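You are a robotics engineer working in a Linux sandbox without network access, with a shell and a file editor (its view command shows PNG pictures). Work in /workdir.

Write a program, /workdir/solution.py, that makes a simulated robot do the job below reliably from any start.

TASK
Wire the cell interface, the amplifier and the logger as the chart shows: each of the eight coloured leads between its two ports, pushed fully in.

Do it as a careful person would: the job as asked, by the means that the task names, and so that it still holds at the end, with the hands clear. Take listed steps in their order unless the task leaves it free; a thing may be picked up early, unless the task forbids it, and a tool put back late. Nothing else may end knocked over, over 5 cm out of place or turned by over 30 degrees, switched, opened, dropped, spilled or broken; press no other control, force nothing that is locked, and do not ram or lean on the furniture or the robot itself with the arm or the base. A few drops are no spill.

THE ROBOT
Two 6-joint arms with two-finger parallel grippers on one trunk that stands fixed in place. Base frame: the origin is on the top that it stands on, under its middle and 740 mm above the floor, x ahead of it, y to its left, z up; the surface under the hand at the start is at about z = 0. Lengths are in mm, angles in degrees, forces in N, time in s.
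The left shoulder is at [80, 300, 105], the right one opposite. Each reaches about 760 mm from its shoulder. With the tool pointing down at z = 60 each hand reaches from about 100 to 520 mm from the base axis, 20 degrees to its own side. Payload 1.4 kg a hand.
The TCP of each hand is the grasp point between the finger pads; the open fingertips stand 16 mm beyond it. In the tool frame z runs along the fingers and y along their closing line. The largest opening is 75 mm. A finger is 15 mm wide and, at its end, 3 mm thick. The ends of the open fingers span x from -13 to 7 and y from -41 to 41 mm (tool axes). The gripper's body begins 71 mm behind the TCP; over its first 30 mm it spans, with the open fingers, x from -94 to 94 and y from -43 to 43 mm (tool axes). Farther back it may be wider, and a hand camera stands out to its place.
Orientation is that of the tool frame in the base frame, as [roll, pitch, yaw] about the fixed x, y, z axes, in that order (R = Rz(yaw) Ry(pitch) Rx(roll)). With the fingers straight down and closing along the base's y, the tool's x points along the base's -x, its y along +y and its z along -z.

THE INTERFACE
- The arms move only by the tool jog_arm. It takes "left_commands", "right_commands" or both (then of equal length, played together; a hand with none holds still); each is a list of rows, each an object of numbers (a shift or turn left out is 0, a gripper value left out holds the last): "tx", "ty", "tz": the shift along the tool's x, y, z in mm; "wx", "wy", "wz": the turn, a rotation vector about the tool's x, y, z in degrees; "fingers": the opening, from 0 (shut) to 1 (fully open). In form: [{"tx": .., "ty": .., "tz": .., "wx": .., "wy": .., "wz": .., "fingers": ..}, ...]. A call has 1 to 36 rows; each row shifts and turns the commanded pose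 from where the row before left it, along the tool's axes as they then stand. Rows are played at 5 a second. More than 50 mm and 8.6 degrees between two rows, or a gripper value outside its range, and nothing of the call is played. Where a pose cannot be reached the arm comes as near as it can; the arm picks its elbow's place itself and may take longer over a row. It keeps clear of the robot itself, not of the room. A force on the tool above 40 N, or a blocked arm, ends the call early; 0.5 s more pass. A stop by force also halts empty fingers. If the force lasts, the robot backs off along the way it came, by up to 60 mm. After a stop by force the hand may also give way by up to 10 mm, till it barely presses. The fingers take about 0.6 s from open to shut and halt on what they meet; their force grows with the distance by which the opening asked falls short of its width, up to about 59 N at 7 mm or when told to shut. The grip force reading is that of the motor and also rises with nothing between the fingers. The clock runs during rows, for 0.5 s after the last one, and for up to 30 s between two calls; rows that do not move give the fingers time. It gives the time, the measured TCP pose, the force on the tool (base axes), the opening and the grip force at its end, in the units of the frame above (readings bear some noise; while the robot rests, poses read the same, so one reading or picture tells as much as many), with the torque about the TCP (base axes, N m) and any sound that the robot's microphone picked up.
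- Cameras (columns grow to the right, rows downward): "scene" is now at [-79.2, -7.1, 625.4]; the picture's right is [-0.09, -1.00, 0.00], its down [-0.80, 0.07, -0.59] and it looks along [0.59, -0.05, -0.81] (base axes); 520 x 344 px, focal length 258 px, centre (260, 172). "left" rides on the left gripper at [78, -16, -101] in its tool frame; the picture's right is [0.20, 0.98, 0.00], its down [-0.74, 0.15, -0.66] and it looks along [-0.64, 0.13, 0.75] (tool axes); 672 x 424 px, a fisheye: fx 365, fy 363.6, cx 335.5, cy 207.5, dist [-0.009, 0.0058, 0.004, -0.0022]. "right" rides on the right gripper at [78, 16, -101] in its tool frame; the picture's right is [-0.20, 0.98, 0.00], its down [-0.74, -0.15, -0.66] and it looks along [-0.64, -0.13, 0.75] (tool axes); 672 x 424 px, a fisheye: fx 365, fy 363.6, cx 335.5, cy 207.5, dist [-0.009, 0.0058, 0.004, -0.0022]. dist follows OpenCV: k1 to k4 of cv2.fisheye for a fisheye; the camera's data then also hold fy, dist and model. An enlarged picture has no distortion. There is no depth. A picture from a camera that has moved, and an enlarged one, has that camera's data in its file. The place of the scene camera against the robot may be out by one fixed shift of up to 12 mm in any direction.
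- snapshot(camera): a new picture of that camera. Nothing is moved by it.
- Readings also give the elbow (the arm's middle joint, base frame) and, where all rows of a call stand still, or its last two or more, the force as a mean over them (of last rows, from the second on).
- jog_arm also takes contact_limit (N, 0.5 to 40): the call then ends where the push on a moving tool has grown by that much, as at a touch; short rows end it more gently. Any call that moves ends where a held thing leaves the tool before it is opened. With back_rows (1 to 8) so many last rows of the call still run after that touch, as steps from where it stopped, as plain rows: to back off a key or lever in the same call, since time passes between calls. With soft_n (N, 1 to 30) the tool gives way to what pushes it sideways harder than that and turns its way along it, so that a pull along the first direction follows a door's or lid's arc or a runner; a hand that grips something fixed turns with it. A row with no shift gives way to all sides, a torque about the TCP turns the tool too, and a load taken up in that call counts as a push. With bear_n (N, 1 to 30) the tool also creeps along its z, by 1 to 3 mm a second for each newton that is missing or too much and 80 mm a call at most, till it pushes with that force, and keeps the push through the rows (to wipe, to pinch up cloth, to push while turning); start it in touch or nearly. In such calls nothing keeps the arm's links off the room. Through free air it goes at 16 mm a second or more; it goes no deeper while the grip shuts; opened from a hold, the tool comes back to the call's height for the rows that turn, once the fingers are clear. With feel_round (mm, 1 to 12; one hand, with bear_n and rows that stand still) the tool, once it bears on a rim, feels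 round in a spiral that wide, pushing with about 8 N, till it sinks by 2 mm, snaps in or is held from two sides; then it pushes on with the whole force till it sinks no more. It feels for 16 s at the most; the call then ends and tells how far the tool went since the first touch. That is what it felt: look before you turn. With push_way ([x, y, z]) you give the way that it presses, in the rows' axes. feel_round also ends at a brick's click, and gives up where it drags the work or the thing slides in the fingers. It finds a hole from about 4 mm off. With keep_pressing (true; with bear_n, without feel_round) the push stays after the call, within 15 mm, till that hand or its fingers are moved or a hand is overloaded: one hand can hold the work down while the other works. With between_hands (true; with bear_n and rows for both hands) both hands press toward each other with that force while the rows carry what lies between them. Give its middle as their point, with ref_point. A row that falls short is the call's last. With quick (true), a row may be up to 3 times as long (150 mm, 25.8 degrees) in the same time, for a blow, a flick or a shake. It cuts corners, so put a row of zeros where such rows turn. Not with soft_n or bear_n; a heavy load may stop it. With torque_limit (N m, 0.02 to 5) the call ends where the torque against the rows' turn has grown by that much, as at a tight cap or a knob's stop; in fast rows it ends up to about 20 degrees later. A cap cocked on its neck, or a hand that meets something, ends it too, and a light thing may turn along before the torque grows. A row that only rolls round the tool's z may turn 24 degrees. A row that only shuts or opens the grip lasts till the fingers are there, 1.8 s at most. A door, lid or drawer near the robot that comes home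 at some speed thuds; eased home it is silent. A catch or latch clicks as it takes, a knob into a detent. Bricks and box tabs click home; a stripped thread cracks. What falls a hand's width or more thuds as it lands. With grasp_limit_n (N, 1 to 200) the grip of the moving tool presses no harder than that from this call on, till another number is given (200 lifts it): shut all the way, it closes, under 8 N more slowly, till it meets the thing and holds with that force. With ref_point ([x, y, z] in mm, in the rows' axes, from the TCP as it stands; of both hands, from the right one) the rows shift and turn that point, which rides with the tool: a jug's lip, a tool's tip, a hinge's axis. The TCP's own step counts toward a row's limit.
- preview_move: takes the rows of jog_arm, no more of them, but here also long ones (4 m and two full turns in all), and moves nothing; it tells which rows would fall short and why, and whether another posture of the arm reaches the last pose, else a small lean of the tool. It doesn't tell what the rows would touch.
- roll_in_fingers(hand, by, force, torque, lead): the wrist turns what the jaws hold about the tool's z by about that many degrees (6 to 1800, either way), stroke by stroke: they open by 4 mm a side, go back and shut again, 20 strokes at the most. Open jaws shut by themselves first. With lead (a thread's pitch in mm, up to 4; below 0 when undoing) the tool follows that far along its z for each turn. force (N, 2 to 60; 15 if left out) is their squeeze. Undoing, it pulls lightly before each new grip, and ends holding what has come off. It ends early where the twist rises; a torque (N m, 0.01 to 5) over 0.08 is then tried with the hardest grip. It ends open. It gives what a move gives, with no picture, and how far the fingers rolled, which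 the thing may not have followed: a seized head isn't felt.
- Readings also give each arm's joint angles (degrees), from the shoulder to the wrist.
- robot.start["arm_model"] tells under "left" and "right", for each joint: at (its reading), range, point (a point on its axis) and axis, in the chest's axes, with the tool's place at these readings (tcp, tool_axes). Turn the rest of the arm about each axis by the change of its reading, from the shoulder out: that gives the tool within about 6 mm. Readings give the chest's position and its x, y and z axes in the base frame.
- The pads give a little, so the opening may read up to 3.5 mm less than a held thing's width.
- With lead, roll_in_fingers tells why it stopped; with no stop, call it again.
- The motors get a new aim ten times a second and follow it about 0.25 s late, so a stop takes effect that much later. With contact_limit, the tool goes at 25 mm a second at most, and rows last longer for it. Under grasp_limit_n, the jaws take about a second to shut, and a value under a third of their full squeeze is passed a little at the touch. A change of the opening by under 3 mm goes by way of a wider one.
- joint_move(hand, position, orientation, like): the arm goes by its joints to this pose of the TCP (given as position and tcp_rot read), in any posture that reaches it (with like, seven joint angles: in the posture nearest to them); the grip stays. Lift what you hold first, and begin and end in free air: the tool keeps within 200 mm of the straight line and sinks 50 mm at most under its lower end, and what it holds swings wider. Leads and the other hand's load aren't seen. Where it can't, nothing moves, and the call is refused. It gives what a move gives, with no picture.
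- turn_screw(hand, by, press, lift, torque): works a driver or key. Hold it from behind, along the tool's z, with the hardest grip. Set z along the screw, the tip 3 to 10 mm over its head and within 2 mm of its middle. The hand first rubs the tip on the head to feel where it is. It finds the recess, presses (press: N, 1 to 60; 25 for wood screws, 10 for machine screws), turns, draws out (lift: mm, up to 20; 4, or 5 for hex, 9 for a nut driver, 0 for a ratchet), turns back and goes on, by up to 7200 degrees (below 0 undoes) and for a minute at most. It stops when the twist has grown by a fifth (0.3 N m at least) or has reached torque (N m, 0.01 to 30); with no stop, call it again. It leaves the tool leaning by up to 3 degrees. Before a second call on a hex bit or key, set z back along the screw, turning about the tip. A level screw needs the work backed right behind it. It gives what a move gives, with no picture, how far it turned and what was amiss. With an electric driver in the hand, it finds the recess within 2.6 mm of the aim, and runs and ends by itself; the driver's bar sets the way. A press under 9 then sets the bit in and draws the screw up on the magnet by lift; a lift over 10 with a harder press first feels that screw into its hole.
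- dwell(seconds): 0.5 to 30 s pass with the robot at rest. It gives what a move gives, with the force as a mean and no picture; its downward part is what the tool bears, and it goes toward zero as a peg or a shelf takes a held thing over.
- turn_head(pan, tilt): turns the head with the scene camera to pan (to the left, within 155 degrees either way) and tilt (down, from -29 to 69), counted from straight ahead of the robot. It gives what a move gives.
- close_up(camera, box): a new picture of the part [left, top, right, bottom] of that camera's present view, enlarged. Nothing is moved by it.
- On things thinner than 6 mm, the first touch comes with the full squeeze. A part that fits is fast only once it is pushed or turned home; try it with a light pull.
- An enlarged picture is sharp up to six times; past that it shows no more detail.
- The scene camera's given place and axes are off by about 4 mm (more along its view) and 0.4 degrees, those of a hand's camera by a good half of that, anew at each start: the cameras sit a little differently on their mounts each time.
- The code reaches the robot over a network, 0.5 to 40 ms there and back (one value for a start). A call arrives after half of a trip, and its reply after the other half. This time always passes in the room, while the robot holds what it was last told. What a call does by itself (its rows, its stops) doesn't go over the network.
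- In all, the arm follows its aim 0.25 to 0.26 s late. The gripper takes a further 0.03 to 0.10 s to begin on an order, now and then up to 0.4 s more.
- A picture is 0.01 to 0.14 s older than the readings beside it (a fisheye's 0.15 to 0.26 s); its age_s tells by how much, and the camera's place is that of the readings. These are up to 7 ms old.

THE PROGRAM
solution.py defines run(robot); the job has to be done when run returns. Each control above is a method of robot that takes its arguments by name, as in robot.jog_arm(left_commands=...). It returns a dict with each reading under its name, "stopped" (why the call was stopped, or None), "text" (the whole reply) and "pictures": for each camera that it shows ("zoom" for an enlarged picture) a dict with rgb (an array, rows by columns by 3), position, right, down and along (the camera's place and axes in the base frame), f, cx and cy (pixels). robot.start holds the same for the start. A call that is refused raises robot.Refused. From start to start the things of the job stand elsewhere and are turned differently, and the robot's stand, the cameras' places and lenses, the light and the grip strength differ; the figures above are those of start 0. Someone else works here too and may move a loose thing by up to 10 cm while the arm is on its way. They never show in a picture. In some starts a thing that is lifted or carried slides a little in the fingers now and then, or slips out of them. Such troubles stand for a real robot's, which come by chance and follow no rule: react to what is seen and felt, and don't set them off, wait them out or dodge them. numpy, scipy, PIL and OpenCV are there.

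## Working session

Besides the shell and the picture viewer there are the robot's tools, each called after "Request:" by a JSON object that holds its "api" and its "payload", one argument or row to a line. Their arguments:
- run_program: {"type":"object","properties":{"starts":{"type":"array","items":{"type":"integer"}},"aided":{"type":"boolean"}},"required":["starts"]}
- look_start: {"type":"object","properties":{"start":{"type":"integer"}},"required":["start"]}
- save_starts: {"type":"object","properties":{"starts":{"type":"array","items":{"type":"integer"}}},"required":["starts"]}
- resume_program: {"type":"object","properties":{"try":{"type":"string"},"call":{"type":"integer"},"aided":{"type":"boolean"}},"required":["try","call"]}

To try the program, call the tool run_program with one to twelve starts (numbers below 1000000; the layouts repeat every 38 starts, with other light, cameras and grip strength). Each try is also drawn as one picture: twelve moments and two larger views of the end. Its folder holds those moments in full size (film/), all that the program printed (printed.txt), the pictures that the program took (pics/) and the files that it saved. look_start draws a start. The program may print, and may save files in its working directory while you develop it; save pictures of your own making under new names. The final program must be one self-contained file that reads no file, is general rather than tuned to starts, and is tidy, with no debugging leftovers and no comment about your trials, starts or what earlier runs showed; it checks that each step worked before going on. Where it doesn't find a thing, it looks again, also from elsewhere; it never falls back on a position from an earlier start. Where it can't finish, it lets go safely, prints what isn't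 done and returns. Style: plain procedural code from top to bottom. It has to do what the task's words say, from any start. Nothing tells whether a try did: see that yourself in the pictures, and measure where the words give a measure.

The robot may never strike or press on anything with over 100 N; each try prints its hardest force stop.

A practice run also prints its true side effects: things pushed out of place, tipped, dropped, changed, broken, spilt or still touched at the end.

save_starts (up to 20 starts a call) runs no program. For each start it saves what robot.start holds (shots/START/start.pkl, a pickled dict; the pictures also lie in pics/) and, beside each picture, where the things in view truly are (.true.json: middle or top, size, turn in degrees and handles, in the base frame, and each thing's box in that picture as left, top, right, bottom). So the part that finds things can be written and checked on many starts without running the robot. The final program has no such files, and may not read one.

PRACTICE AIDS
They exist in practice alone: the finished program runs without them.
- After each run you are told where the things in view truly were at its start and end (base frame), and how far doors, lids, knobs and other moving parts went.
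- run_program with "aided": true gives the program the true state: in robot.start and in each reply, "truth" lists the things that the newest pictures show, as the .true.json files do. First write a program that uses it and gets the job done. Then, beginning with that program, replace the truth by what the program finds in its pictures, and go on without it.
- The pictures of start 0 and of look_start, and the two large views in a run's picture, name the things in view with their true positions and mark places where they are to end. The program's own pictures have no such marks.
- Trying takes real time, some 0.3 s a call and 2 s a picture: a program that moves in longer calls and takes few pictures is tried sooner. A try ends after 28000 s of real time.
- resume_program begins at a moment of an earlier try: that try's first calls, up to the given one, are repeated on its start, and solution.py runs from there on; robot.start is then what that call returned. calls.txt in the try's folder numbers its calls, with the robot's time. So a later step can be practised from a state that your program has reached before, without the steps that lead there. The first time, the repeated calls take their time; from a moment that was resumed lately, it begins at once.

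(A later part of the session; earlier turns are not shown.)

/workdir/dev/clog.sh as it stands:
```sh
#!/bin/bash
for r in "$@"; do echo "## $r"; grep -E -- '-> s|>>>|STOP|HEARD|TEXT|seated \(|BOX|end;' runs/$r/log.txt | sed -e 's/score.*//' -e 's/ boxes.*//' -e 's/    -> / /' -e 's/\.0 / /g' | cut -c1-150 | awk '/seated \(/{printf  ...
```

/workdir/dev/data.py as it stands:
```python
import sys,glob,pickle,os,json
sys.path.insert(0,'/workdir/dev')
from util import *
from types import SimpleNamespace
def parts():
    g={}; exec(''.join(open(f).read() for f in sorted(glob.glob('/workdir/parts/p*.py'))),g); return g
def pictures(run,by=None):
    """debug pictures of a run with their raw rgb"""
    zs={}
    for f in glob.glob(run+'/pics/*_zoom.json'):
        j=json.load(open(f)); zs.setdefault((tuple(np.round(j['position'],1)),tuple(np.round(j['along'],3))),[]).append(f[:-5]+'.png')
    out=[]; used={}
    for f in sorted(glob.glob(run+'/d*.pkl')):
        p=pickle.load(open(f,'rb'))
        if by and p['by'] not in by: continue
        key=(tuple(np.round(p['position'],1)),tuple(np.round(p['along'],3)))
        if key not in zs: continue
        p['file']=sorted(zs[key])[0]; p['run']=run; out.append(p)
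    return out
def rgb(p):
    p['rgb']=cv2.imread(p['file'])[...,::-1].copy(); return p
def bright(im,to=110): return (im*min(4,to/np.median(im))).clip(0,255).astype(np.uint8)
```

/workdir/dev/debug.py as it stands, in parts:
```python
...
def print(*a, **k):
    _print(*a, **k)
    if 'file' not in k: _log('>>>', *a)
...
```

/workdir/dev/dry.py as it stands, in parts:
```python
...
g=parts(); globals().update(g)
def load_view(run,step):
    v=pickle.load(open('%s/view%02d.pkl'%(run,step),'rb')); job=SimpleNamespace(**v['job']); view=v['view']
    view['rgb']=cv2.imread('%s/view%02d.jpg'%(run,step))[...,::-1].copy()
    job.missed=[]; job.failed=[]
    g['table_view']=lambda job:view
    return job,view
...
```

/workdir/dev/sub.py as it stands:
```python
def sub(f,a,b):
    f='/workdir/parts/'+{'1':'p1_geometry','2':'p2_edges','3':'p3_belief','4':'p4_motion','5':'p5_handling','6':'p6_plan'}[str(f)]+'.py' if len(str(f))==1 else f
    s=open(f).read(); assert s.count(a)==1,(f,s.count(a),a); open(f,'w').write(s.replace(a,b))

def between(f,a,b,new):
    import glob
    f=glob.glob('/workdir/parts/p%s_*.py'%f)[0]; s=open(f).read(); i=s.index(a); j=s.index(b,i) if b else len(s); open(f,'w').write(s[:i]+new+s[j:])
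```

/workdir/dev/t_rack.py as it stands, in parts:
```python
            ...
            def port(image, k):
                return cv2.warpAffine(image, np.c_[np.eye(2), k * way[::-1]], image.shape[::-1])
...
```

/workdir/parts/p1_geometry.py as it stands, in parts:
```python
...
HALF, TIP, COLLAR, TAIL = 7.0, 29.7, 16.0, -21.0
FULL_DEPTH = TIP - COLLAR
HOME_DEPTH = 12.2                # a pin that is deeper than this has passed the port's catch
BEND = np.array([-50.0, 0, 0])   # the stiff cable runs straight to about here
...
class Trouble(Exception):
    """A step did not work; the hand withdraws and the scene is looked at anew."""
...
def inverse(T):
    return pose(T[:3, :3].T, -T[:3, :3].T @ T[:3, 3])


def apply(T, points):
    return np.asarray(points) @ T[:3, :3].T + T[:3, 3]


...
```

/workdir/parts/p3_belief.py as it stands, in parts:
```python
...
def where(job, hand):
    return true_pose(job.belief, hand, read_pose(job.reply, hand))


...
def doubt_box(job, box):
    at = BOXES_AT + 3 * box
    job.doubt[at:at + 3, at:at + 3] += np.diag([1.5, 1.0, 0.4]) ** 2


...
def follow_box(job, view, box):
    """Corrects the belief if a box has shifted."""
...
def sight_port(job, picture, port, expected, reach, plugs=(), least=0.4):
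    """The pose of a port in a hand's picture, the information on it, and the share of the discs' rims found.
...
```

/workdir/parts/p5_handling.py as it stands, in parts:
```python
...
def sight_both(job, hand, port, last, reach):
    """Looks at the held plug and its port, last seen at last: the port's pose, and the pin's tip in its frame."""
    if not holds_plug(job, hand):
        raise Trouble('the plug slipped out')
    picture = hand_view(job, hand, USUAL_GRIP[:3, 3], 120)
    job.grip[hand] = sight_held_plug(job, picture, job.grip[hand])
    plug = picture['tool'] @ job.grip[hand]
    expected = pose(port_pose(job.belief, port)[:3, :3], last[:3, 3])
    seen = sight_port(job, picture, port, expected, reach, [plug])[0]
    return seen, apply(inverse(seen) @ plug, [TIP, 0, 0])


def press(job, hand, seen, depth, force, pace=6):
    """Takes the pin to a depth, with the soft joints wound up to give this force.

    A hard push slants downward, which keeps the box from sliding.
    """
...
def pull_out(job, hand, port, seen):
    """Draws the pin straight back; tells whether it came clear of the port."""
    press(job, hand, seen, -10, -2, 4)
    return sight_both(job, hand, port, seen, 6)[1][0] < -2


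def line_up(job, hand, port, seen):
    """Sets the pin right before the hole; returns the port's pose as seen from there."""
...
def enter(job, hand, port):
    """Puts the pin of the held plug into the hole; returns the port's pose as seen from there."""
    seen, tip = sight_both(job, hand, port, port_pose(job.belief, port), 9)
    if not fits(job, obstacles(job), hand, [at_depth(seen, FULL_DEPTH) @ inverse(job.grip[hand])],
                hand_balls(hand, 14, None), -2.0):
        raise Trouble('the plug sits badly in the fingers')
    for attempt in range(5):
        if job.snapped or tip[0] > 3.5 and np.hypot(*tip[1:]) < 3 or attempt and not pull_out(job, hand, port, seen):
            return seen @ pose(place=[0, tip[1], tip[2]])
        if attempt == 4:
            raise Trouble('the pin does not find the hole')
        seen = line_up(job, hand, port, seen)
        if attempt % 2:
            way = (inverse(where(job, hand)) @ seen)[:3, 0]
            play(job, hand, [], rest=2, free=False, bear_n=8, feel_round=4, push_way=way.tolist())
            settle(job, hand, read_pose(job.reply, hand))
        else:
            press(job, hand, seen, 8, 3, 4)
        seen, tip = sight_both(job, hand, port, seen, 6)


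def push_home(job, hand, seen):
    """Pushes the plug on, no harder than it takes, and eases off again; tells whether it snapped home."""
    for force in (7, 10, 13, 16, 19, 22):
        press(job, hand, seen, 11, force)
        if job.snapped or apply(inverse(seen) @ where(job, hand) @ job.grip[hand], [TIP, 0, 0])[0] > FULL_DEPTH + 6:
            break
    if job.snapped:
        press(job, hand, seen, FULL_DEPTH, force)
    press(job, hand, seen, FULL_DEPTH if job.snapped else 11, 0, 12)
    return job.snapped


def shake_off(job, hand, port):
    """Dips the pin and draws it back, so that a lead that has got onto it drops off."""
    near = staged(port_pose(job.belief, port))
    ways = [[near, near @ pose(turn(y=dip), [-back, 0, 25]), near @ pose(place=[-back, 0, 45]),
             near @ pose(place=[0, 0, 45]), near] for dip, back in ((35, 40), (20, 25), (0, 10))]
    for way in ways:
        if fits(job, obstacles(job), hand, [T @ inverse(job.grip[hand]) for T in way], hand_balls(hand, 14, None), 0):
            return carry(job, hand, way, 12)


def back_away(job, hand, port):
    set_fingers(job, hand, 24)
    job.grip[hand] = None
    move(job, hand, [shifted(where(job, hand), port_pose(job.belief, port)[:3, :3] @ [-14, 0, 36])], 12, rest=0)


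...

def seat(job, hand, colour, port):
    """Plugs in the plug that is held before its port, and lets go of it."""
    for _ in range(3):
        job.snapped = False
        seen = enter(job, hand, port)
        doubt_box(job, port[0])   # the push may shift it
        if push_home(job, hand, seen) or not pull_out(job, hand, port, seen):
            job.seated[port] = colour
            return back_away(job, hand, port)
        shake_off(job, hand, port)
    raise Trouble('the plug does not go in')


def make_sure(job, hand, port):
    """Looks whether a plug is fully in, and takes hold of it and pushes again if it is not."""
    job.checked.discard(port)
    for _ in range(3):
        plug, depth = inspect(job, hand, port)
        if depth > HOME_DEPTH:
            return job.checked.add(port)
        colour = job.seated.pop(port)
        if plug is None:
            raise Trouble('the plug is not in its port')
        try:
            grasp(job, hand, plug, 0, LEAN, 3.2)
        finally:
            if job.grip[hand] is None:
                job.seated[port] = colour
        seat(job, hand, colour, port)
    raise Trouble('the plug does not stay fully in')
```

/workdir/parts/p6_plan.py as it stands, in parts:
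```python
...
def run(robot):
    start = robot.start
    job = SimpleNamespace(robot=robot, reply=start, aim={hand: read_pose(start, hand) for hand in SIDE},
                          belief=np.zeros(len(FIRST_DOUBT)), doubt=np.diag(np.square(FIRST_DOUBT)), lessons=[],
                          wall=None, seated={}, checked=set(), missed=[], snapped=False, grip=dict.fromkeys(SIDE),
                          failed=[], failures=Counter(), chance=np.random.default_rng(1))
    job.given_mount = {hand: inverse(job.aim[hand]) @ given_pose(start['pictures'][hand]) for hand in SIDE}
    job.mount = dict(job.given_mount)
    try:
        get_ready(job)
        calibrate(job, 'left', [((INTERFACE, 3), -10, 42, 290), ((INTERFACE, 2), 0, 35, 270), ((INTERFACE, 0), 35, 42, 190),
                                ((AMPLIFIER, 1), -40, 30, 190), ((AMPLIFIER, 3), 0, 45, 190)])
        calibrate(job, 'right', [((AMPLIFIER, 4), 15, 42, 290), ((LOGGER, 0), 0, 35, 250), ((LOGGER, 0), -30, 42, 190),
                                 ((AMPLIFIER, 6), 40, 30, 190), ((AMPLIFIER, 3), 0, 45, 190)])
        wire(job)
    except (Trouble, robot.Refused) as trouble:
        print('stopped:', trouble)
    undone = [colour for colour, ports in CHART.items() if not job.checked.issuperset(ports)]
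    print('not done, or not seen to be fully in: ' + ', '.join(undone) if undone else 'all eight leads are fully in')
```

```bash
cd /workdir && dev/clog.sh 022_start19 | cut -c1-220 | tail -60; ls runs/022_start19 | head -30
```

```text
[781 t1097] >>> green lead: the right arm was stopped: stopped in row 25 (right hand): the force on the tool passed its limit at 53 N (the readings ar
[782 t1097] HEARD pop
[792 t1103] s25 green [196. -67.] -42 right grasp 12 42 cost 1820 port (1, 2)  cpu 1.0
[794 t1116] >>> green lead: the plug is not where it was
[805 t1127] s26 green [196. -67.] -45 left grasp -24 42 cost 2255 port (1, 2)  cpu 0.8
[813 t1149] >>> green lead: the fingers shut on 24.1 mm
[815 t1150] HEARD pop
[824 t1156] s27 yellow [186. 323.] 75 left grasp 0 42 cost 3357 port (1, 3) land 216 143 84 cpu 1.4
[825 t1156] HEARD thud, thud
[826 t1170] >>> yellow lead: there is no room for the hand
[837 t1177] s28 green [306. 346.] 78 left grasp 0 42 cost 1308 port (1, 2)  cpu 1.4
[847 t1205] STOP stopped in row 35 (left hand): the force on the tool passed its limit at 41 N (the readings are from after the
[847 t1214] >>> green lead: the left arm was stopped: stopped in row 35 (left hand): the force on the tool passed its limit at 41 N (the readings are 
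[863 t1232] s29 green [ 98. 133.] -156 left grasp 0 42 cost 1477 port (1, 2)  cpu 1.2
[874 t1269] STOP stopped in row 4 (left hand): the force on the tool passed its limit at 42 N (the readings are from after the 
[874 t1270] >>> green lead: the left arm was stopped: stopped in row 4 (left hand): the force on the tool passed its limit at 42 N (the readings are f
[890 t1290] s30 green [232. 397.] 63 left grasp 0 42 cost 1863 MOVE to [ 209.7 -116.1] -77  cpu 1.7
[914 t1335] s31 green [ 213. -118.] -45 left grasp -24 42 cost 2184 port (1, 2)  cpu 1.5
[924 t1361] STOP stopped in row 21 (left hand): the force on the tool passed its limit at 43 N (the readings are from after the
[924 t1366] >>> green lead: the left arm was stopped: stopped in row 21 (left hand): the force on the tool passed its limit at 43 N (the readings are 
[940 t1385] s32 green [300. 386.] 33 left grasp 24 42 cost 2159 port (1, 2)  cpu 1.7
[950 t1411] STOP stopped in row 35 (left hand): the force on the tool passed its limit at 43 N (the readings are from after the
[950 t1419] >>> green lead: the left arm was stopped: stopped in row 35 (left hand): the force on the tool passed its limit at 43 N (the readings are 
[966 t1436] s33 green [ 212. -115.] -69 left grasp -28 4 cost 2397 MOVE to [328.7 344.1] 49  cpu 1.6
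[991 t1481] s34 green [376. 392.] 63 left grasp 0 42 cost 2131 port (1, 2)  cpu 1.5
[1002 t1517] >>> green lead: the left arm is held back
[1017 t1536] s35 green [212.  36.] -123 left grasp 0 42 cost 2598 MOVE to [301.3 345.3] 56  cpu 1.2
[1018 t1536] STOP stopped in row 24 (left hand): the force on the tool passed its limit at 57 N (the readings are from after the
[1018 t1550] >>> green lead: the left arm was stopped: stopped in row 24 (left hand): the force on the tool passed its limit at 57 N (the readings are
[1029 t1556] s36 green [213.  37.] -123 left grasp 24 42 cost 2895 port (1, 2)  cpu 1.3
[1030 t1556] STOP stopped in row 24 (left hand): the force on the tool passed its limit at 52 N (the readings are from after the
[1030 t1571] >>> green lead: the left arm was stopped: stopped in row 24 (left hand): the force on the tool passed its limit at 52 N (the readings are
[1041 t1577] s37 green [212.  36.] -123 left grasp 12 42 cost 2976 port (1, 2)  cpu 1.0
[1042 t1577] STOP stopped in row 24 (left hand): the force on the tool passed its limit at 52 N (the readings are from after the
[1042 t1591] >>> green lead: the left arm was stopped: stopped in row 24 (left hand): the force on the tool passed its limit at 52 N (the readings are
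[1053 t1596] s38 green [213.  37.] -123 left grasp 180 4 cost 3369 MOVE to [247.  337.7] 70  cpu 1.0
[1054 t1596] STOP stopped in row 31 (left hand): the force on the tool passed its limit at 46 N (the readings are from after the
[1054 t1612] >>> green lead: the left arm was stopped: stopped in row 31 (left hand): the force on the tool passed its limit at 46 N (the readings are
[1065 t1619] s39 green [212.  36.] -123 left grasp -12 42 cost 3496 port (1, 2)  cpu 1.4
[1066 t1619] STOP stopped in row 26 (left hand): the force on the tool passed its limit at 46 N (the readings are from after the
[1066 t1633] >>> green lead: the left arm was stopped: stopped in row 26 (left hand): the force on the tool passed its limit at 46 N (the readings are
[1077 t1639] s40 yellow [ 92. -24.] -93 left grasp 0 42 cost 3566 port (0, 2) land 198 417 77 cpu 2.3
[1094 t1683] >>> yellow lead: the panel is not seen well
[1096 t1687] TEXT ["left hand out of reach, approached as far as the arm can: row 4 (row 4: the arm would meet the robot's body; short by 11 mm and 0 
[1097 t1688] TEXT ["left hand out of reach, approached as far as the arm can: row 1 (row 1: the arm would meet the robot's body; short by 3 mm and 0 d
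[1100 t1691] TEXT ["left hand out of reach, approached as far as the arm can: row 4 (row 4: the arm would meet the robot's body; short by 10 mm and 0 
[1101 t1692] TEXT ["left hand out of reach, approached as far as the arm can: row 1 (row 1: the arm would meet the robot's body; short by 4 mm and 0 d
[1117 t1706] s41 green [278. 386.] 72 left grasp 0 42 cost 3377 MOVE to [300.7 375.3] 56  cpu 1.7
[1141 t1745] s42 green [308. 384.] 63 left grasp 0 42 cost 3025 port (1, 2)  cpu 1.2
[1151 t1772] STOP stopped in row 36 (left hand): the force on the tool passed its limit at 44 N (the readings are from after the
[1151 t1780] >>> green lead: the left arm was stopped: stopped in row 36 (left hand): the force on the tool passed its limit at 44 N (the readings are
[1167 t1799] s43 green [306. 350.] 66 left grasp -24 42 cost 3401 port (1, 2)  cpu 1.5
[1177 t1826] STOP stopped in row 34 (left hand): the force on the tool passed its limit at 44 N (the readings are from after the
[1177 t1834] >>> green lead: the left arm was stopped: stopped in row 34 (left hand): the force on the tool passed its limit at 44 N (the readings are
[1193 t1853] s44 green [247. 339.] 72 left grasp 0 42 cost 3626 MOVE to [300.7 375.3] 56  cpu 1.7
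[1217 t1893] s45 yellow [184. 398.] 60 left grasp 24 42 cost 3784 port (0, 2) land 231 428 70 cpu 3.3
[1234 t1940] >>> yellow lead: the panel is not seen well
[1249 t1954] s46 yellow [242. 411.] 60 left grasp 0 42 cost 3494 port (0, 2) land 198 417 77 cpu 3.1
[1249 t1954] >>> not done, or not seen to be fully in: yellow, green
[1249 t1954] end; real 2792 s, cpu 444 s
calls.txt
d0001.pkl
d0001_s00_measure_mount.jpg
d0002.pkl
d0002_s00_measure_mount.jpg
d0003_s01_top.jpg
d0004.pkl
d0004_s01_calibrate.jpg
d0005.pkl
d0005_s01_calibrate.jpg
d0006.pkl
d0006_s01_calibrate.jpg
d0007.pkl
d0007_s01_calibrate.jpg
d0008.pkl
d0008_s01_calibrate.jpg
d0009.pkl
d0009_s01_calibrate.jpg
d0010.pkl
d0010_s01_calibrate.jpg
d0011.pkl
d0011_s01_calibrate.jpg
d0012_s02_top.jpg
d0013.pkl
d0013_s02_pick.jpg
d0014.pkl
d0014_s02_sight_both.jpg
d0015.pkl
d0015_s02_sight_both.jpg
d0016.pkl
```

```bash
cd /workdir && grep -n -m3 '>>>' runs/022_start19/log.txt; n=$(grep -n -m1 'STOP' runs/022_start19/log.txt | cut -d: -f1); sed -n "$((n-45)),$((n+8))p" runs/022_start19/log.txt | cut -c1-200
```

```text
181:[439 t610] >>> purple lead: something is under the fingers
186:[456 t631] >>> purple lead: the right arm cannot get there: it found no way there; nothing moved
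301:[709 t970] >>> green lead: the panel is not seen well
[675 t929]   PRESS -10 -2  read [-15.4  -0.6  -5. ] [ 0.5  1.4 -0.7] F [ 0.9 -1.3 -0.7]
[676 t929]   tip [-13.2   1.8  -5.6] rot [ 0.5  1.5 -0.2] slip [-0.1 -0.   0.   0.1] sh 0.62 0.99
[679 t931]   tip [-4.   0.3 -0. ] rot [-0.1 -0.3  0.1] slip [ 0.8  0.1 -0.3 -0.6] sh 0.70 1.00
[680 t931] FEEL stopped in row 2 (left hand): it sank and bears again, or is held from two sides; the comm
[682 t939]   tip [12.6  0.1 -1. ] rot [ 0.4  2.2 -1.7] slip [-0.   0.   0.1 -0.3] sh 0.68 0.98
[683 t941]   PRESS 11 7  read [14.3  1.2  0.3] [-0.3 -0.3  0.4] F [-2.6 -3.9  3.3]
[684 t942]   PRESS 13.7 7  read [14.7  1.5 -0.1] [-0.1 -0.1  0.4] F [-8.9  3.9  2.6]
[685 t943]   PRESS 13.7 0  read [13.6  0.1  0.1] [-0.3  0.2  0. ] F [-1.6  0.6 -0.4]
[689 t947]   port (1, 2) off [-0.7 -0.6  0.2  0.   0.4 -0.3] share 1.00
[691 t950]   port (1, 2) off [ 0.2 -0.1 -0.2  0.   0.2  0. ] share 1.00
[693 t953]   port (1, 2) off [ 0.  -0.   0.6 -0.3  0.3 -0.3] share 1.00
[693 t953]   seated (1, 2) depth 12.19 score 0.66
[699 t961]   shut 12.8 off [ 0.2 -0.2  0.1] z 41.7
[700 t961]   port (1, 2) off [ 0.7  0.2  0.1  0.  -0.3  0.1] share 0.98
[700 t961]   tip [12.6  0.3 -0.8] rot [-0.7  0.3 -0.1] slip [ 1.9  1.4 -0.9  0.7] sh 0.75 0.98
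[701 t962]   PRESS 11 7  read [14.5  1.3 -0. ] [-0.4 -0.3  0.3] F [-6.   2.8  2.1]
[702 t963]   PRESS 11 10  read [15.5  2.3 -0.3] [-0.2 -0.6  0.5] F [-7.9 -3.1  6.5]
[703 t964]   PRESS 11 13  read [16.3  2.8 -0.6] [-0.  -0.6  0.6] F [-13.7   2.2   7.5]
[704 t965]   PRESS 11 16  read [17.1  3.7 -1.2] [ 0.  -0.5  0.6] F [-14.3  -3.5  12.5]
[705 t966]   PRESS 11 19  read [17.7  4.2 -1.5] [-0.  -0.7  0.8] F [-16.9  -4.3  15.5]
[706 t967]   PRESS 11 22  read [17.9  5.1 -1.8] [ 0.1 -0.8  1. ] F [-20.9  -3.   17.2]
[707 t968]   PRESS 11 0  read [12.5 -1.3  0.5] [-0.6 -0.3 -0. ] F [-0.9  0.1  0.3]
[708 t970]   PRESS -10 -2  read [-0.3 -5.   1.4] [-1.7 -1.8  0.9] F [12.4 -6.  -0.9]
[709 t970] >>> green lead: the panel is not seen well
[709 t970]   bring pivot [337.2 142.3  41. ]
[710 t970] HEARD pop
[724 t988] == step 20 seated 13 plugs gre(199,-55,-57|1.80)
[724 t988]    -> s20 green [199. -55.] -57 left grasp -24 42 cost 582 port (1, 2)  cpu 1.1
[726 t1003] >>> green lead: the left arm is held back
[736 t1008] BOX MOVED 0 [-11.4 -10.9   0.    0.   -0.    1.5]
[736 t1008] == step 21 seated 13 plugs gre(200,-54,-57|1.86)
[736 t1008]    -> s21 green [200. -54.] -57 left grasp 0 42 cost 1119 port (1, 2)  cpu 1.4
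[738 t1023] >>> green lead: the left arm is held back
[748 t1029] BOX MOVED 0 [-12.2  -7.4   0.    0.   -0.   -0.6]
[748 t1029] == step 22 seated 13 plugs gre(202,-54,-42|1.82)
[748 t1029]    -> s22 green [202. -54.] -42 right grasp 12 42 cost 800 port (1, 2)  cpu 1.6
[750 t1044]   lying off [ -2.4  -1.7   4.7 -38.1   0.3   1.3] score 0.74
[756 t1055]   shut 18.0 off [-1.3 -0.2  0. ] z 11.7
[756 t1055] >>> green lead: the fingers shut on 18.0 mm
[768 t1065] == step 23 seated 13 plugs gre(205,-57,-36|1.75)
[768 t1065]    -> s23 green [205. -57.] -36 left grasp -12 42 cost 1199 port (1, 2)  cpu 1.1
[770 t1078] >>> green lead: the left arm is held back
[780 t1084] BOX MOVED 0 [-9.2 -2.7 -0.   0.  -0.  -0.8]
[780 t1084] == step 24 seated 13 plugs gre(201,-60,-39|1.79)
[780 t1084]    -> s24 green [201. -60.] -39 right grasp 152 42 cost 1446 MOVE to [ 231.4 -154.9] -70  cpu 1.0
[781 t1084] STOP stopped in row 25 (right hand): the force on the tool passed its limit at 53 N (the readings are from after th
[781 t1097] >>> green lead: the right arm was stopped: stopped in row 25 (right hand): the force on the tool passed its limit at 53 N (the readings are from after the stop); the commanded pose is now 
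[782 t1097] HEARD pop
[792 t1103] == step 25 seated 13 plugs gre(196,-67,-42|1.80)
[792 t1103]    -> s25 green [196. -67.] -42 right grasp 12 42 cost 1820 port (1, 2)  cpu 1.0
[794 t1116]   lying off [  0.9   4.    0.8 -31.7  -1.7   8. ] score 0.25
[794 t1116] >>> green lead: the plug is not where it was
[805 t1127] == step 26 seated 13 plugs gre(196,-67,-45|1.61)
[805 t1127]    -> s26 green [196. -67.] -45 left grasp -24 42 cost 2255 port (1, 2)  cpu 0.8
```

```bash
cd /workdir && for r in runs/022_start*; do echo "## $r $(grep -c -- '-> s' $r/log.txt) steps; $(grep 'end;' $r/log.txt | cut -c1-50)"; grep '>>>' $r/log.txt | cut -c1-120 | head -12; done 2>/dev/null | grep -v 'all eight' | head -120
```

```text
## runs/022_start0 18 steps; [797 t1086] end; real 1852 s, cpu 159 s boxes [ 35
[592 t816] >>> green lead: the panel is not seen well
## runs/022_start11 17 steps; [740 t1003] end; real 1624 s, cpu 157 s boxes [ 38
## runs/022_start13 19 steps; [789 t1099] end; real 1720 s, cpu 180 s boxes [ 42
[263 t382] >>> white lead: the plug is not seen well in the fingers
[280 t409] >>> white lead: the plug is not where it was
[667 t936] >>> yellow lead: something is under the fingers
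## runs/022_start19 45 steps; [1249 t1954] end; real 2792 s, cpu 444 s boxes [ 3
[439 t610] >>> purple lead: something is under the fingers
[456 t631] >>> purple lead: the right arm cannot get there: it found no way there; nothing moved
[709 t970] >>> green lead: the panel is not seen well
[726 t1003] >>> green lead: the left arm is held back
[738 t1023] >>> green lead: the left arm is held back
[756 t1055] >>> green lead: the fingers shut on 18.0 mm
[770 t1078] >>> green lead: the left arm is held back
[781 t1097] >>> green lead: the right arm was stopped: stopped in row 25 (right hand): the force on the tool passed its 
[794 t1116] >>> green lead: the plug is not where it was
[813 t1149] >>> green lead: the fingers shut on 24.1 mm
[826 t1170] >>> yellow lead: there is no room for the hand
[847 t1214] >>> green lead: the left arm was stopped: stopped in row 35 (left hand): the force on the tool passed its li
## runs/022_start3 19 steps; [768 t1089] end; real 1719 s, cpu 167 s boxes [ 37
[319 t464] >>> white lead: the plug is not seen well in the fingers
[342 t500] >>> white lead: the fingers shut on 18.2 mm
## runs/022_start36 16 steps; [712 t989] end; real 1626 s, cpu 149 s boxes [419.
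## runs/022_start4 17 steps; [730 t1000] end; real 1607 s, cpu 158 s boxes [ 40
## runs/022_start5 17 steps; [735 t1022] end; real 1682 s, cpu 153 s boxes [ 40
## runs/022_start6 20 steps; [754 t1070] end; real 1661 s, cpu 178 s boxes [ 38
[242 t352] >>> black lead: the plug is not where it was
[528 t768] >>> white lead: the plug is not seen well in the fingers
[580 t845] >>> black lead: the plug is not where it was
[754 t1070] >>> not done, or not seen to be fully in: black
## runs/022_start7 17 steps; [737 t1026] end; real 1626 s, cpu 160 s boxes [ 41
## runs/022_start8 17 steps; [724 t1010] end; real 1617 s, cpu 156 s boxes [ 38
## runs/022_start9 17 steps; [760 t1020] end; real 1660 s, cpu 158 s boxes [ 40
```

```bash
cd /workdir && cat dev/dry.py dev/mtops.py dev/util.py | head -120; sed -n "$(grep -n -m1 '>>>' runs/022_start0/log.txt | cut -d: -f1 | awk '{print $1-16","$1+14}')p" runs/022_start0/log.txt | cut -c1-200
```

```text
# usage: dry.py run:step ...   plans a step on a saved view and draws it
import sys; sys.path.insert(0,'/workdir/dev')
from data import *
import time
g=parts(); globals().update(g)
def load_view(run,step):
    v=pickle.load(open('%s/view%02d.pkl'%(run,step),'rb')); job=SimpleNamespace(**v['job']); view=v['view']
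    view['rgb']=cv2.imread('%s/view%02d.jpg'%(run,step))[...,::-1].copy()
    job.missed=[]; job.failed=[]
    g['table_view']=lambda job:view
    return job,view
if __name__=='__main__':
  ims=[]
  for a in sys.argv[1:]:
    run,step=a.split(':'); job,view=load_view('runs/'+run,int(step))
    t=time.process_time(); table=g['survey'](job); t1=time.process_time(); s=choose_step(job,table); t2=time.process_time()
    im=bright(sample(view['rgb'],pixels(view,TABLE))).copy()
    px=lambda p:(int(p[1]+780),int(p[0]))
    if s:
        print(a,s.plug.colour,s.plug.pose[:2,3].round(),round(heading_of(s.plug.pose)),s.hand,s.grasp,'cost %.0f'%s.cost,s.port,s.landing is not None and (s.landing[:2,3].round(),round(heading_of(s.landing))),'cpu %.1f %.1f'%(t1-t,t2-t1))
        T=grasp_pose(s.plug.pose,*s.grasp); job.grip[s.hand]=grip_after(s.plug.pose,s.grasp[0],T)
        g['where']=lambda job,hand:hover(T); job.reply={s.hand+'_gripper_width':13}
        def fake(job,hand,aims,*a,**k):
            P=[apply(true_pose(job.belief,hand,A)@job.grip[hand],BEND) for A in aims]
            print('   rows',len(P),'cpu %.1f'%(time.process_time()-t2),'z',' '.join('%.0f'%p[2] for p in P[::5]))
            for p in P: cv2.circle(im,px(p),max(1,int(p[2]/70)),(0,255,255),1)
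        g['play']=fake
        try: bring(job,s.hand,s.goal,s.pivot,s.landing)
        except Trouble as e: print('   ',e)
        for P,c in ((s.landing,(255,0,255)),(s.goal,(0,255,0))):
            if P is not None: cv2.arrowedLine(im,px(apply(P,[TAIL,0,0])),px(apply(P,[TIP,0,0])),c,3)
    else: print(a,'no step')
    im=im[::-1,::-1][40:,100:-200].copy(); cv2.putText(im,a,(5,25),0,0.9,(255,255,0),2); ims.append(im)
  G=grid(ims,2); k=min(1,1600/G.shape[1]); save('tmp/a.jpg',cv2.resize(G,None,fx=k,fy=k,interpolation=cv2.INTER_AREA))
# usage: mtops.py cols run:step ...   top views of several runs, centred on the rack
import sys,glob,cv2,pickle
sys.path.insert(0,'/workdir/dev')
from util import *
ims=[]
for a in sys.argv[2:]:
    d,s=a.split(':'); d='/workdir/runs/'+d
    wall=int(pickle.load(open(d+'/view%02d.pkl'%max(2,int(s)),'rb'))['job']['wall'])
    im=cv2.imread(glob.glob(d+'/d*_s%02d_top.jpg'%int(s))[0])[60:,max(0,780-wall-1180):780-wall,::-1].copy()
    cv2.putText(im,a[4:],(5,25),0,0.9,(255,255,0),2); ims.append(im)
g=grid(ims,int(sys.argv[1])); k=min(1,1600/g.shape[1])
save('/workdir/tmp/a.jpg',cv2.resize(g,None,fx=k,fy=k,interpolation=cv2.INTER_AREA))
import sys,json,pickle,glob
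sys.path.insert(0,'/workdir/dev')
import numpy as np, cv2
np.set_printoptions(precision=2,suppress=True,linewidth=200)
def load(path):
    p={k:(np.array(v) if isinstance(v,list) else v) for k,v in json.load(open(path[:-4]+'.json')).items()}
    p['rgb']=cv2.imread(path)[:,:,::-1].copy()
    return p
def save(path,rgb): cv2.imwrite(path,np.ascontiguousarray(np.clip(rgb,0,255).astype(np.uint8)[...,::-1] if rgb.ndim==3 else np.clip(rgb,0,255).astype(np.uint8)))
def grid(ims,n,size=None):
    ims=[np.clip(i,0,255).astype(np.uint8) for i in ims]
    ims=[np.dstack([i]*3) if i.ndim==2 else i for i in ims]
    if size: ims=[cv2.resize(i,None,fx=size/max(i.shape[:2]),fy=size/max(i.shape[:2]),interpolation=cv2.INTER_AREA) for i in ims]
    h=max(i.shape[0] for i in ims); w=max(i.shape[1] for i in ims)
    out=np.zeros((h*((len(ims)+n-1)//n),w*n,3),np.uint8)
    for k,i in enumerate(ims): out[k//n*h:k//n*h+i.shape[0],k%n*w:k%n*w+i.shape[1]]=i
    return out
[560 t767]   shut 12.5 off [ 0.9 -0.6 -0.5] z 6.1
[561 t768]   bring pivot [ 177.1 -157.9    7. ]
[567 t783]   port (0, 3) off [ 0.8  0.6  1.4  0.1 -0.1  0.1] share 1.00
[567 t783]   tip [-18.2  -3.5  12.3] rot [-0.7 -0.5  0.1] slip [ 1.5 -1.4 -0.2 -0.5] sh 0.58 1.00
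[570 t785]   tip [-5.8 -0.3  1.3] rot [-0.3 -0.2 -0.1] slip [-0.1  0.   0.1 -0.1] sh 0.61 1.00
[573 t788]   tip [-5.5 -0.4 -1.9] rot [-0.5  2.1 -0.1] slip [ 0.  -0.  -0.5  2.3] sh 0.60 1.00
[574 t789]   settle <lambda> 1.0 -> 1.8
[576 t790]   tip [-1.7 -2.3 -2.5] rot [-0.1  0.6 -0.4] slip [ 1.2 -0.1 -0.2  0.1] sh 0.66 0.98
[579 t792]   tip [-5.4 -0.7 -1.8] rot [-0.4  0.8 -0.1] slip [-1.1  0.1  0.3  0.5] sh 0.65 1.00
[580 t795]   PRESS 8 3  read [ 6.6 -2.3 -2.2] [-0.4  0.5 -0.1] F [-4.7 -1.5 -1.8]
[581 t795]   tip [ 3.1 -0.2 -1.7] rot [-0.5  0.7  0.2] slip [-0.1 -0.   0.   0.1] sh 0.60 0.99
[582 t797]   PRESS -10 -2  read [-15.9  -0.3  -5.5] [-0.8  1.2  0.7] F [ 2.4  4.1 -0.6]
[583 t797]   tip [-12.6  -2.6  -5.6] rot [-0.7  0.7  0.3] slip [ 0.6  0.  -0.2 -0.6] sh 0.68 0.98
[586 t800]   tip [-2.9 -0.9  0.9] rot [ 0.1 -0.  -0.1] slip [ 0.6 -0.1 -0.1 -0. ] sh 0.70 1.00
[589 t802]   tip [-3.4 -1.2  0.5] rot [-0.1  0.2 -0.2] slip [-0.3  0.   0.1  0.1] sh 0.72 0.99
[590 t802] FEEL stopped in row 2 (right hand): it sank and bears again, or is held from two sides; the com
[592 t816] >>> green lead: the panel is not seen well
[592 t816]   bring pivot [201.9  -9.2   7. ]
[607 t833] BOX MOVED 0 [-12.   -7.9  -0.    0.   -0.    2. ]
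[607 t833] == step 16 seated 12 plugs gre(230,276,54|2.20) gre(208,-56,-69|2.12)
[607 t833]    -> s16 green [208. -56.] -69 left grasp 0 42 cost 3178 port (0, 3) land 202 391 77 cpu 1.6
[610 t843]   lying off [ 2.1 -1.3  3.7 -0.3 -0.3  2.7] score 0.71
[616 t851]   shut 12.5 off [ 0.4  0.3 -0.7] z 10.7
[617 t852]   bring pivot [200.1 235.5   7. ]
[623 t868]   port (0, 3) off [-0.4 -0.2  0.6  0.  -0.   0.3] share 1.00
[623 t868]   tip [-16.7   1.1  11.2] rot [-0.9 -0.4 -0.2] slip [ 0.6  1.1 -0.6 -0.4] sh 0.66 1.00
[626 t871]   tip [-4.6 -0.1 -2.1] rot [-0.1  2.2  0.1] slip [-0.8 -0.  -0.2  2.3] sh 0.67 1.00
[629 t873]   tip [-2.4  0.7 -1.4] rot [0.2 0.4 0.3] slip [ 1.1  0.1 -0.2  0.3] sh 0.66 1.00
[630 t875]   PRESS 8 3  read [ 7.5  1.5 -1. ] [0.5 0.2 0.2] F [-3.2  1.5 -0.6]
[631 t875]   tip [ 5.8  0.  -1.5] rot [ 0.2  0.4 -0.3] slip [-0.3 -0.   0.1  0.1] sh 0.64 0.99
[632 t876]   PRESS 11 7  read [ 8.8  1.3 -0.4] [0.5 0.5 0. ] F [-13.    2.6   5.6]
```

```bash
cd /workdir && cp -r parts parts_022 && cat > tmp/ed1.py <<'EOF'
import sys; sys.path.insert(0,'/workdir/dev')
from sub import *
sub(1,"HOME_DEPTH = 12.2 ","HOME_DEPTH = 11.3 ")
sub(5,"""    seen = sight_port(job, picture, port, expected, reach, [plug])[0]
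    return seen, apply(inverse(seen) @ plug, [TIP, 0, 0])
""","""    try:
        seen = sight_port(job, picture, port, expected, reach, [plug])[0]
    except Trouble:
        seen = sight_port(job, picture, port, expected, 14, [plug], 0.6)[0]
    tip = apply(inverse(seen) @ plug, [TIP, 0, 0])
    job.engaged = tip[0] > -0.5
    return seen, tip
""")
sub(5,"""        seen = line_up(job, hand, port, seen)
        if attempt % 2:""","""        seen = line_up(job, hand, port, seen)
        job.engaged = True
        if attempt % 2:""")
sub(5,"tip[0] > 3.5 and np.hypot(*tip[1:]) < 3","tip[0] > 2.5 and np.hypot(*tip[1:]) < 3")
between(5,"def push_home","def shake_off",'''def push_home(job, hand, port, seen):
    """Pushes the plug on, no harder than it takes, and eases off again; tells whether it went home."""
    for force in (7, 10, 13, 16, 19, 22):
        press(job, hand, seen, 11, force)
        if job.snapped or apply(inverse(seen) @ where(job, hand) @ job.grip[hand], [TIP, 0, 0])[0] > FULL_DEPTH + 6:
            break
    if job.snapped:
        press(job, hand, seen, FULL_DEPTH, force)
    press(job, hand, seen, FULL_DEPTH if job.snapped else 11, 0, 12)
    return job.snapped or sight_both(job, hand, port, seen, 6)[1][0] > HOME_DEPTH


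''')
between(5,"def seat(","def make_sure",'''def seat(job, hand, colour, port):
    """Plugs in the plug that is held before its port, and lets go of it.

    One whose pin may be in the port is never carried off, since it would drag the box along.
    """
    try:
        for _ in range(3):
            job.snapped = False
            seen = enter(job, hand, port)
            doubt_box(job, port[0])   # the push may shift it
            if push_home(job, hand, port, seen) or not pull_out(job, hand, port, seen):
                break
            shake_off(job, hand, port)
        else:
            raise Trouble('the plug does not go in')
    except Trouble as trouble:
        if not job.engaged:
            raise
        print(f'{colour} lead: {trouble}')
    job.seated[port], job.engaged = colour, False
    back_away(job, hand, port)


''')
sub(5,"""                job.seated[port] = colour
        seat(job""","""                job.seated[port] = colour
        job.engaged = True
        seat(job""")
sub(6,"missed=[], snapped=False,","missed=[], snapped=False, engaged=False,")
EOF
python tmp/ed1.py && cat dev/data.py | head -40
cat > dev/fb.py <<'EOF'
# share found by follow_box at each reach, over saved views
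import sys; sys.path.insert(0,'/workdir/dev')
from dry import *
import glob
shares=[]
fe=g['fit_edges']
def w(*a,**k):
    r=fe(*a,**k); shares.append(r[2]); return r
g['fit_edges']=w
for run in sorted(glob.glob('runs/'+sys.argv[1])):
    out=[]
    for f in sorted(glob.glob(run+'/view*.pkl')):
        step=int(f[-6:-4])
        if step<2: continue
        job,view=load_view(run,step)
        row=[]
        for box in range(3):
            shares.clear(); follow_box(job,view,box); row.append('/'.join('%d'%(100*s) for s in shares))
        out.append(' '.join(row))
    print(run,' | '.join(out),flush=True)
EOF
timeout 550 python dev/fb.py '022_start*'
```

```text
import sys,glob,pickle,os,json
sys.path.insert(0,'/workdir/dev')
from util import *
from types import SimpleNamespace
def parts():
    g={}; exec(''.join(open(f).read() for f in sorted(glob.glob('/workdir/parts/p*.py'))),g); return g
def pictures(run,by=None):
    """debug pictures of a run with their raw rgb"""
    zs={}
    for f in glob.glob(run+'/pics/*_zoom.json'):
        j=json.load(open(f)); zs.setdefault((tuple(np.round(j['position'],1)),tuple(np.round(j['along'],3))),[]).append(f[:-5]+'.png')
    out=[]; used={}
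    for f in sorted(glob.glob(run+'/d*.pkl')):
        p=pickle.load(open(f,'rb'))
        if by and p['by'] not in by: continue
        key=(tuple(np.round(p['position'],1)),tuple(np.round(p['along'],3)))
        if key not in zs: continue
        p['file']=sorted(zs[key])[0]; p['run']=run; out.append(p)
    return out
def rgb(p):
    p['rgb']=cv2.imread(p['file'])[...,::-1].copy(); return p
def bright(im,to=110): return (im*min(4,to/np.median(im))).clip(0,255).astype(np.uint8)
runs/022_start0 100 88 100 | 99 88 100 | 100 87 100 | 99 87 100 | 99 87 100 | 99 86 100 | 99 86 100 | 100 86 100 | 100 89 100 | 100 88 100 | 100 87 100 | 100 91 100 | 100 91 100 | 98 90 100 | 26/98 90 100 | 97 90 100 | 98 91 100 | 98 91 100 | 100 89 100
runs/022_start11 100 89 100 | 100 90 100 | 100 90 100 | 100 91 100 | 100 91 100 | 100 90 100 | 100 90 100 | 100 88 100 | 100 88 100 | 100 88 100 | 100 89 100 | 100 89 100 | 100 94 100 | 100 93 100 | 100 95 100 | 100 93 100 | 100 93 100 | 98 92 100
runs/022_start13 98 92 100 | 100 90 100 | 97 92 100 | 100 91 100 | 97 90 100 | 97 95 100 | 97 94 100 | 98 95 100 | 96 93 100 | 97 94 100 | 97 96 100 | 97 95 100 | 97 94 100 | 95 95 100 | 97 95 100 | 96 94 100 | 97 92 100 | 98 93 100 | 100 93 100 | 98 93 100
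runs/022_start19 99 89 100 | 100 90 100 | 100 89 100 | 100 88 100 | 100 89 100 | 100 87 100 | 100 88 100 | 100 89 100 | 100 88 100 | 98 93 100 | 100 94 100 | 100 93 100 | 100 94 100 | 100 94 100 | 100 94 100 | 100 93 100 | 100 93 100 | 100 94 100 | 97 28/30/38 88 | 38/95 32/25/38 92 | 34/96 33/19/54 96 | 95 28/25/50 96 | 29/94 32/27/57 88 | 94 31/25/52 84 | 96 28/23/31 84 | 19/27/34 23/41/30 84 | 22/23/36 24/29/28 84 | 22/30/39 35/28/31 84 | 25/30/31 27/20/24 92 | 20/31/30 30/23/25 88 | 25/23/26 22/23/21 88 | 24/38/34 24/23/39 88 | 23/32/38 25/22/36 88 | 31/20/31 21/23/21 92 | 22/38/36 20/27/28 88 | 23/31/38 21/22/28 88 | 23/27/44 22/24/24 88 | 27/30/44 26/29/26 88 | 25/39/34 27/33/25 84 | 34/37/27 25/26/28 84 | 23/33/34 26/30/23 84 | 19/38/38 29/22/35 84 | 23/32/40 35/23/25 84 | 19/36/30 28/23/27 88 | 18/39/46 28/24/34 88
runs/022_start3 100 89 100 | 100 87 100 | 99 87 100 | 99 87 100 | 100 86 100 | 100 84 100 | 98 87 100 | 100 90 100 | 98 89 100 | 100 90 100 | 97 91 100 | 100 91 100 | 96 90 100 | 97 90 100 | 98 89 100 | 100 89 100 | 98 89 100 | 100 88 100 | 97 89 100 | 97 87 100
runs/022_start36 100 88 100 | 100 88 100 | 100 86 100 | 99 87 100 | 99 86 100 | 98 86 100 | 98 86 100 | 98 87 100 | 98 91 100 | 100 90 100 | 100 90 100 | 100 92 100 | 100 90 100 | 98 90 100 | 98 90 100 | 98 92 100 | 98 91 100
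runs/022_start4 100 89 100 | 99 88 100 | 100 90 100 | 99 89 100 | 100 89 100 | 100 89 100 | 100 88 100 | 100 89 100 | 100 89 100 | 100 89 100 | 100 88 100 | 100 89 100 | 100 89 100 | 100 92 100 | 100 93 100 | 100 92 100 | 100 91 100 | 100 92 100
runs/022_start5 99 90 100 | 98 89 100 | 100 90 100 | 100 88 100 | 100 88 100 | 99 87 100 | 98 87 100 | 98 87 100 | 98 87 100 | 97 85 100 | 98 87 100 | 96 87 100 | 98 86 100 | 97 86 100 | 97 86 100 | 97 86 100 | 97 91 100 | 97 90 96
runs/022_start6 99 88 100 | 99 87 100 | 98 87 100 | 100 87 100 | 100 87 100 | 99 87 100 | 98 87 100 | 99 87 100 | 100 87 100 | 98 88 100 | 96 85 100 | 97 85 100 | 98 85 100 | 97 85 100 | 98 85 100 | 96 90 100 | 98 91 100 | 98 89 100 | 97 87 100 | 98 89 100 | 96 89 100
runs/022_start7 97 88 100 | 98 88 100 | 96 88 100 | 100 89 100 | 98 87 100 | 98 87 100 | 98 87 100 | 96 88 100 | 96 87 100 | 97 87 100 | 96 87 100 | 96 86 100 | 97 86 100 | 97 86 100 | 98 86 100 | 97 89 100 | 97 90 100 | 98 89 100
runs/022_start8 98 88 100 | 100 89 100 | 99 90 100 | 99 88 100 | 98 89 100 | 98 89 100 | 99 88 100 | 98 86 100 | 96 89 100 | 98 88 100 | 98 89 100 | 98 88 100 | 98 85 100 | 100 85 100 | 98 93 100 | 98 92 100 | 100 91 100 | 100 93 100
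runs/022_start9 100 94 100 | 100 93 100 | 100 94 100 | 100 92 100 | 100 91 100 | 100 92 100 | 100 93 100 | 100 93 100 | 100 93 100 | 100 93 100 | 100 94 100 | 100 93 100 | 100 93 100 | 100 95 100 | 100 95 100 | 100 96 100 | 100 96 100 | 100 96 100
```

```bash
cd /workdir && dev/clog.sh 022_start6 | cut -c1-170; cat dev/land.py; python dev/land.py '022_start*' 60
```

```text
## 022_start6

[43 t51] s2 blue [ 398. -509.] -84 right grasp 12 42 cost 2111 port (1, 5) land 377 -480 -49 cpu 5.0 =>13.51
[82 t110] s3 blue [ 378. -427.] -54 right grasp 0 42 cost 0 port (0, 4)  cpu 3.6 =>13.21
[124 t165] s4 red [378. 299.] 90 left grasp 0 4 cost 2357 MOVE to [190. 227.] 90 land 190 -100 -90 cpu 4.7
[153 t219] s5 orange [ 312. -503.] -87 right grasp 0 42 cost 2468 port (0, 1) land 229 -85 -77 cpu 5.3 =>13.29
[195 t279] s6 orange [ 244. -109.] -75 left grasp 0 42 cost 0 port (1, 0)  cpu 3.5 =>12.88
[240 t340] s7 black [ 272. -138.] 84 right grasp 0 42 cost 2561 port (1, 7) land 342 -517 -56 cpu 4.2
[242 t352] >>> black lead: the plug is not where it was
[253 t360] s8 green [ 225. -232.] 102 right grasp 0 42 cost 2795 port (1, 2) land 288 -319 -70 cpu 6.2 =>13.43
[292 t419] s9 green [ 303. -310.] -48 right grasp 0 42 cost 1 port (0, 3)  cpu 2.9 =>13.45
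[328 t467] s10 black [ 270. -490.] -81 right grasp 0 42 cost 2726 port (1, 7) land 214 -444 -91 cpu 3.9 =>13.69
[366 t524] s11 purple [245. 334.] 78 left grasp 0 42 cost 2924 port (0, 5) land 248 231 77 cpu 5.6 =>13.51
[407 t584] s12 purple [189. 209.] 75 right grasp 0 42 cost 1 port (1, 4)  cpu 3.4 =>13.43
[442 t633] s13 white [282. 306.] 84 left grasp 0 42 cost 3008 MOVE to [ 190. -227.] -90 land 190 100 90 cpu 3.4
[469 t677] s14 white [162. 117.] 105 right grasp 0 42 cost 3238 port (2, 0) land 213 -505 -91 cpu 3.4 =>12.91
[513 t738] s15 white [ 214. -555.] -72 right grasp 0 42 cost 0 port (1, 6)  cpu 3.1
[528 t768] >>> white lead: the plug is not seen well in the fingers
[543 t786] s16 white [ 189. -490.] -90 right grasp 0 42 cost 174 port (1, 6)  cpu 3.3 =>13.22
[578 t836] s17 black [ 282. -272.] 48 right grasp -24 42 cost 679 port (2, 1)  cpu 2.1
[580 t845] >>> black lead: the plug is not where it was
[591 t853] s18 red [172. 244.] 75 right grasp 0 42 cost 3416 port (1, 1) land 214 -253 -91 cpu 2.7 =>13.36
[630 t908] s19 red [ 248. -264.] -69 left grasp 0 42 cost 1476 port (0, 0)  cpu 2.0 =>13.32
[672 t960] s20 yellow [  56. -100.] -102 left grasp -24 42 cost 3557 port (0, 2) land 268 337 70 cpu 1.9 =>13.37
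[714 t1018] s21 yellow [290. 370.] 63 left grasp 0 42 cost 1 port (1, 3)  cpu 2.1 =>13.04
[754 t1070] >>> not done, or not seen to be fully in: black
[754 t1070] end; real 1661 s, cpu 178 s
# planned landings against where the plug was then found
import sys,re,glob,numpy as np
for f in sorted(glob.glob('runs/%s/log.txt'%sys.argv[1])):
    L=[l for l in open(f) if '-> s' in l or '>>>' in l]
    for a,b in zip(L,L[1:]):
        m=re.search(r'-> s(\d+) (\w+) \[ *([-\d.]+) +([-\d.]+)\] (-?\d+) (left|right).*port (\(.*?\)) land (-?\d+) (-?\d+) (-?\d+)',a); n=re.search(r'-> s(\d+) (\w+) \[ *([-\d.]+) +([-\d.]+)\] (-?\d+)',b)
        if m and n and m[2]==n[2]:
            d=np.hypot(float(n[3])-int(m[8]),float(n[4])-int(m[9]))
            if d>float(sys.argv[2]): print(f[5:-8],m[1],m[2],m[6],'from',m[3],m[4],'port',m[7],'plan',m[8],m[9],m[10],'got',n[3],n[4],n[5],'off %.0f'%d)
022_start0 11 white right from 230. 267. port (2, 0) plan 257 -476 -77 got 202. -529. -102 off 76
022_start19 11 purple left from 246. 386. port (0, 5) plan 334 364 56 got 44. 164. 162 off 352
022_start3 4 red left from 398. 460. port (0, 0) plan 265 47 -63 got 314. 90. -75 off 65
022_start3 8 white left from 303. 488. port (1, 6) plan 161 60 105 got 111. 117. 123 off 76
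022_start36 4 blue right from 362. 72. port (1, 5) plan 176 -94 -105 got 132. -168. -123 off 86
022_start36 6 orange left from 282. -238. port (0, 1) plan 221 581 91 got 216. 644. 90 off 63
022_start5 4 red left from 352. 497. port (0, 0) plan 187 497 98 got 112. 532. 135 off 83
022_start6 11 purple left from 245. 334. port (0, 5) plan 248 231 77 got 189. 209. 75 off 63
022_start7 4 red left from 350. 26. port (0, 0) plan 194 403 98 got 260. 429. 66 off 71
022_start8 2 blue right from 404. -551. port (0, 4) plan 195 194 91 got 233. 281. 90 off 95
022_start8 9 purple left from 250. 300. port (0, 5) plan 293 231 63 got 172. 207. 93 off 123
```

```bash
cd /workdir && python dev/mtops.py 2 022_start6:10 022_start6:11 022_start6:15 022_start6:22
```

```text
(no output)
```

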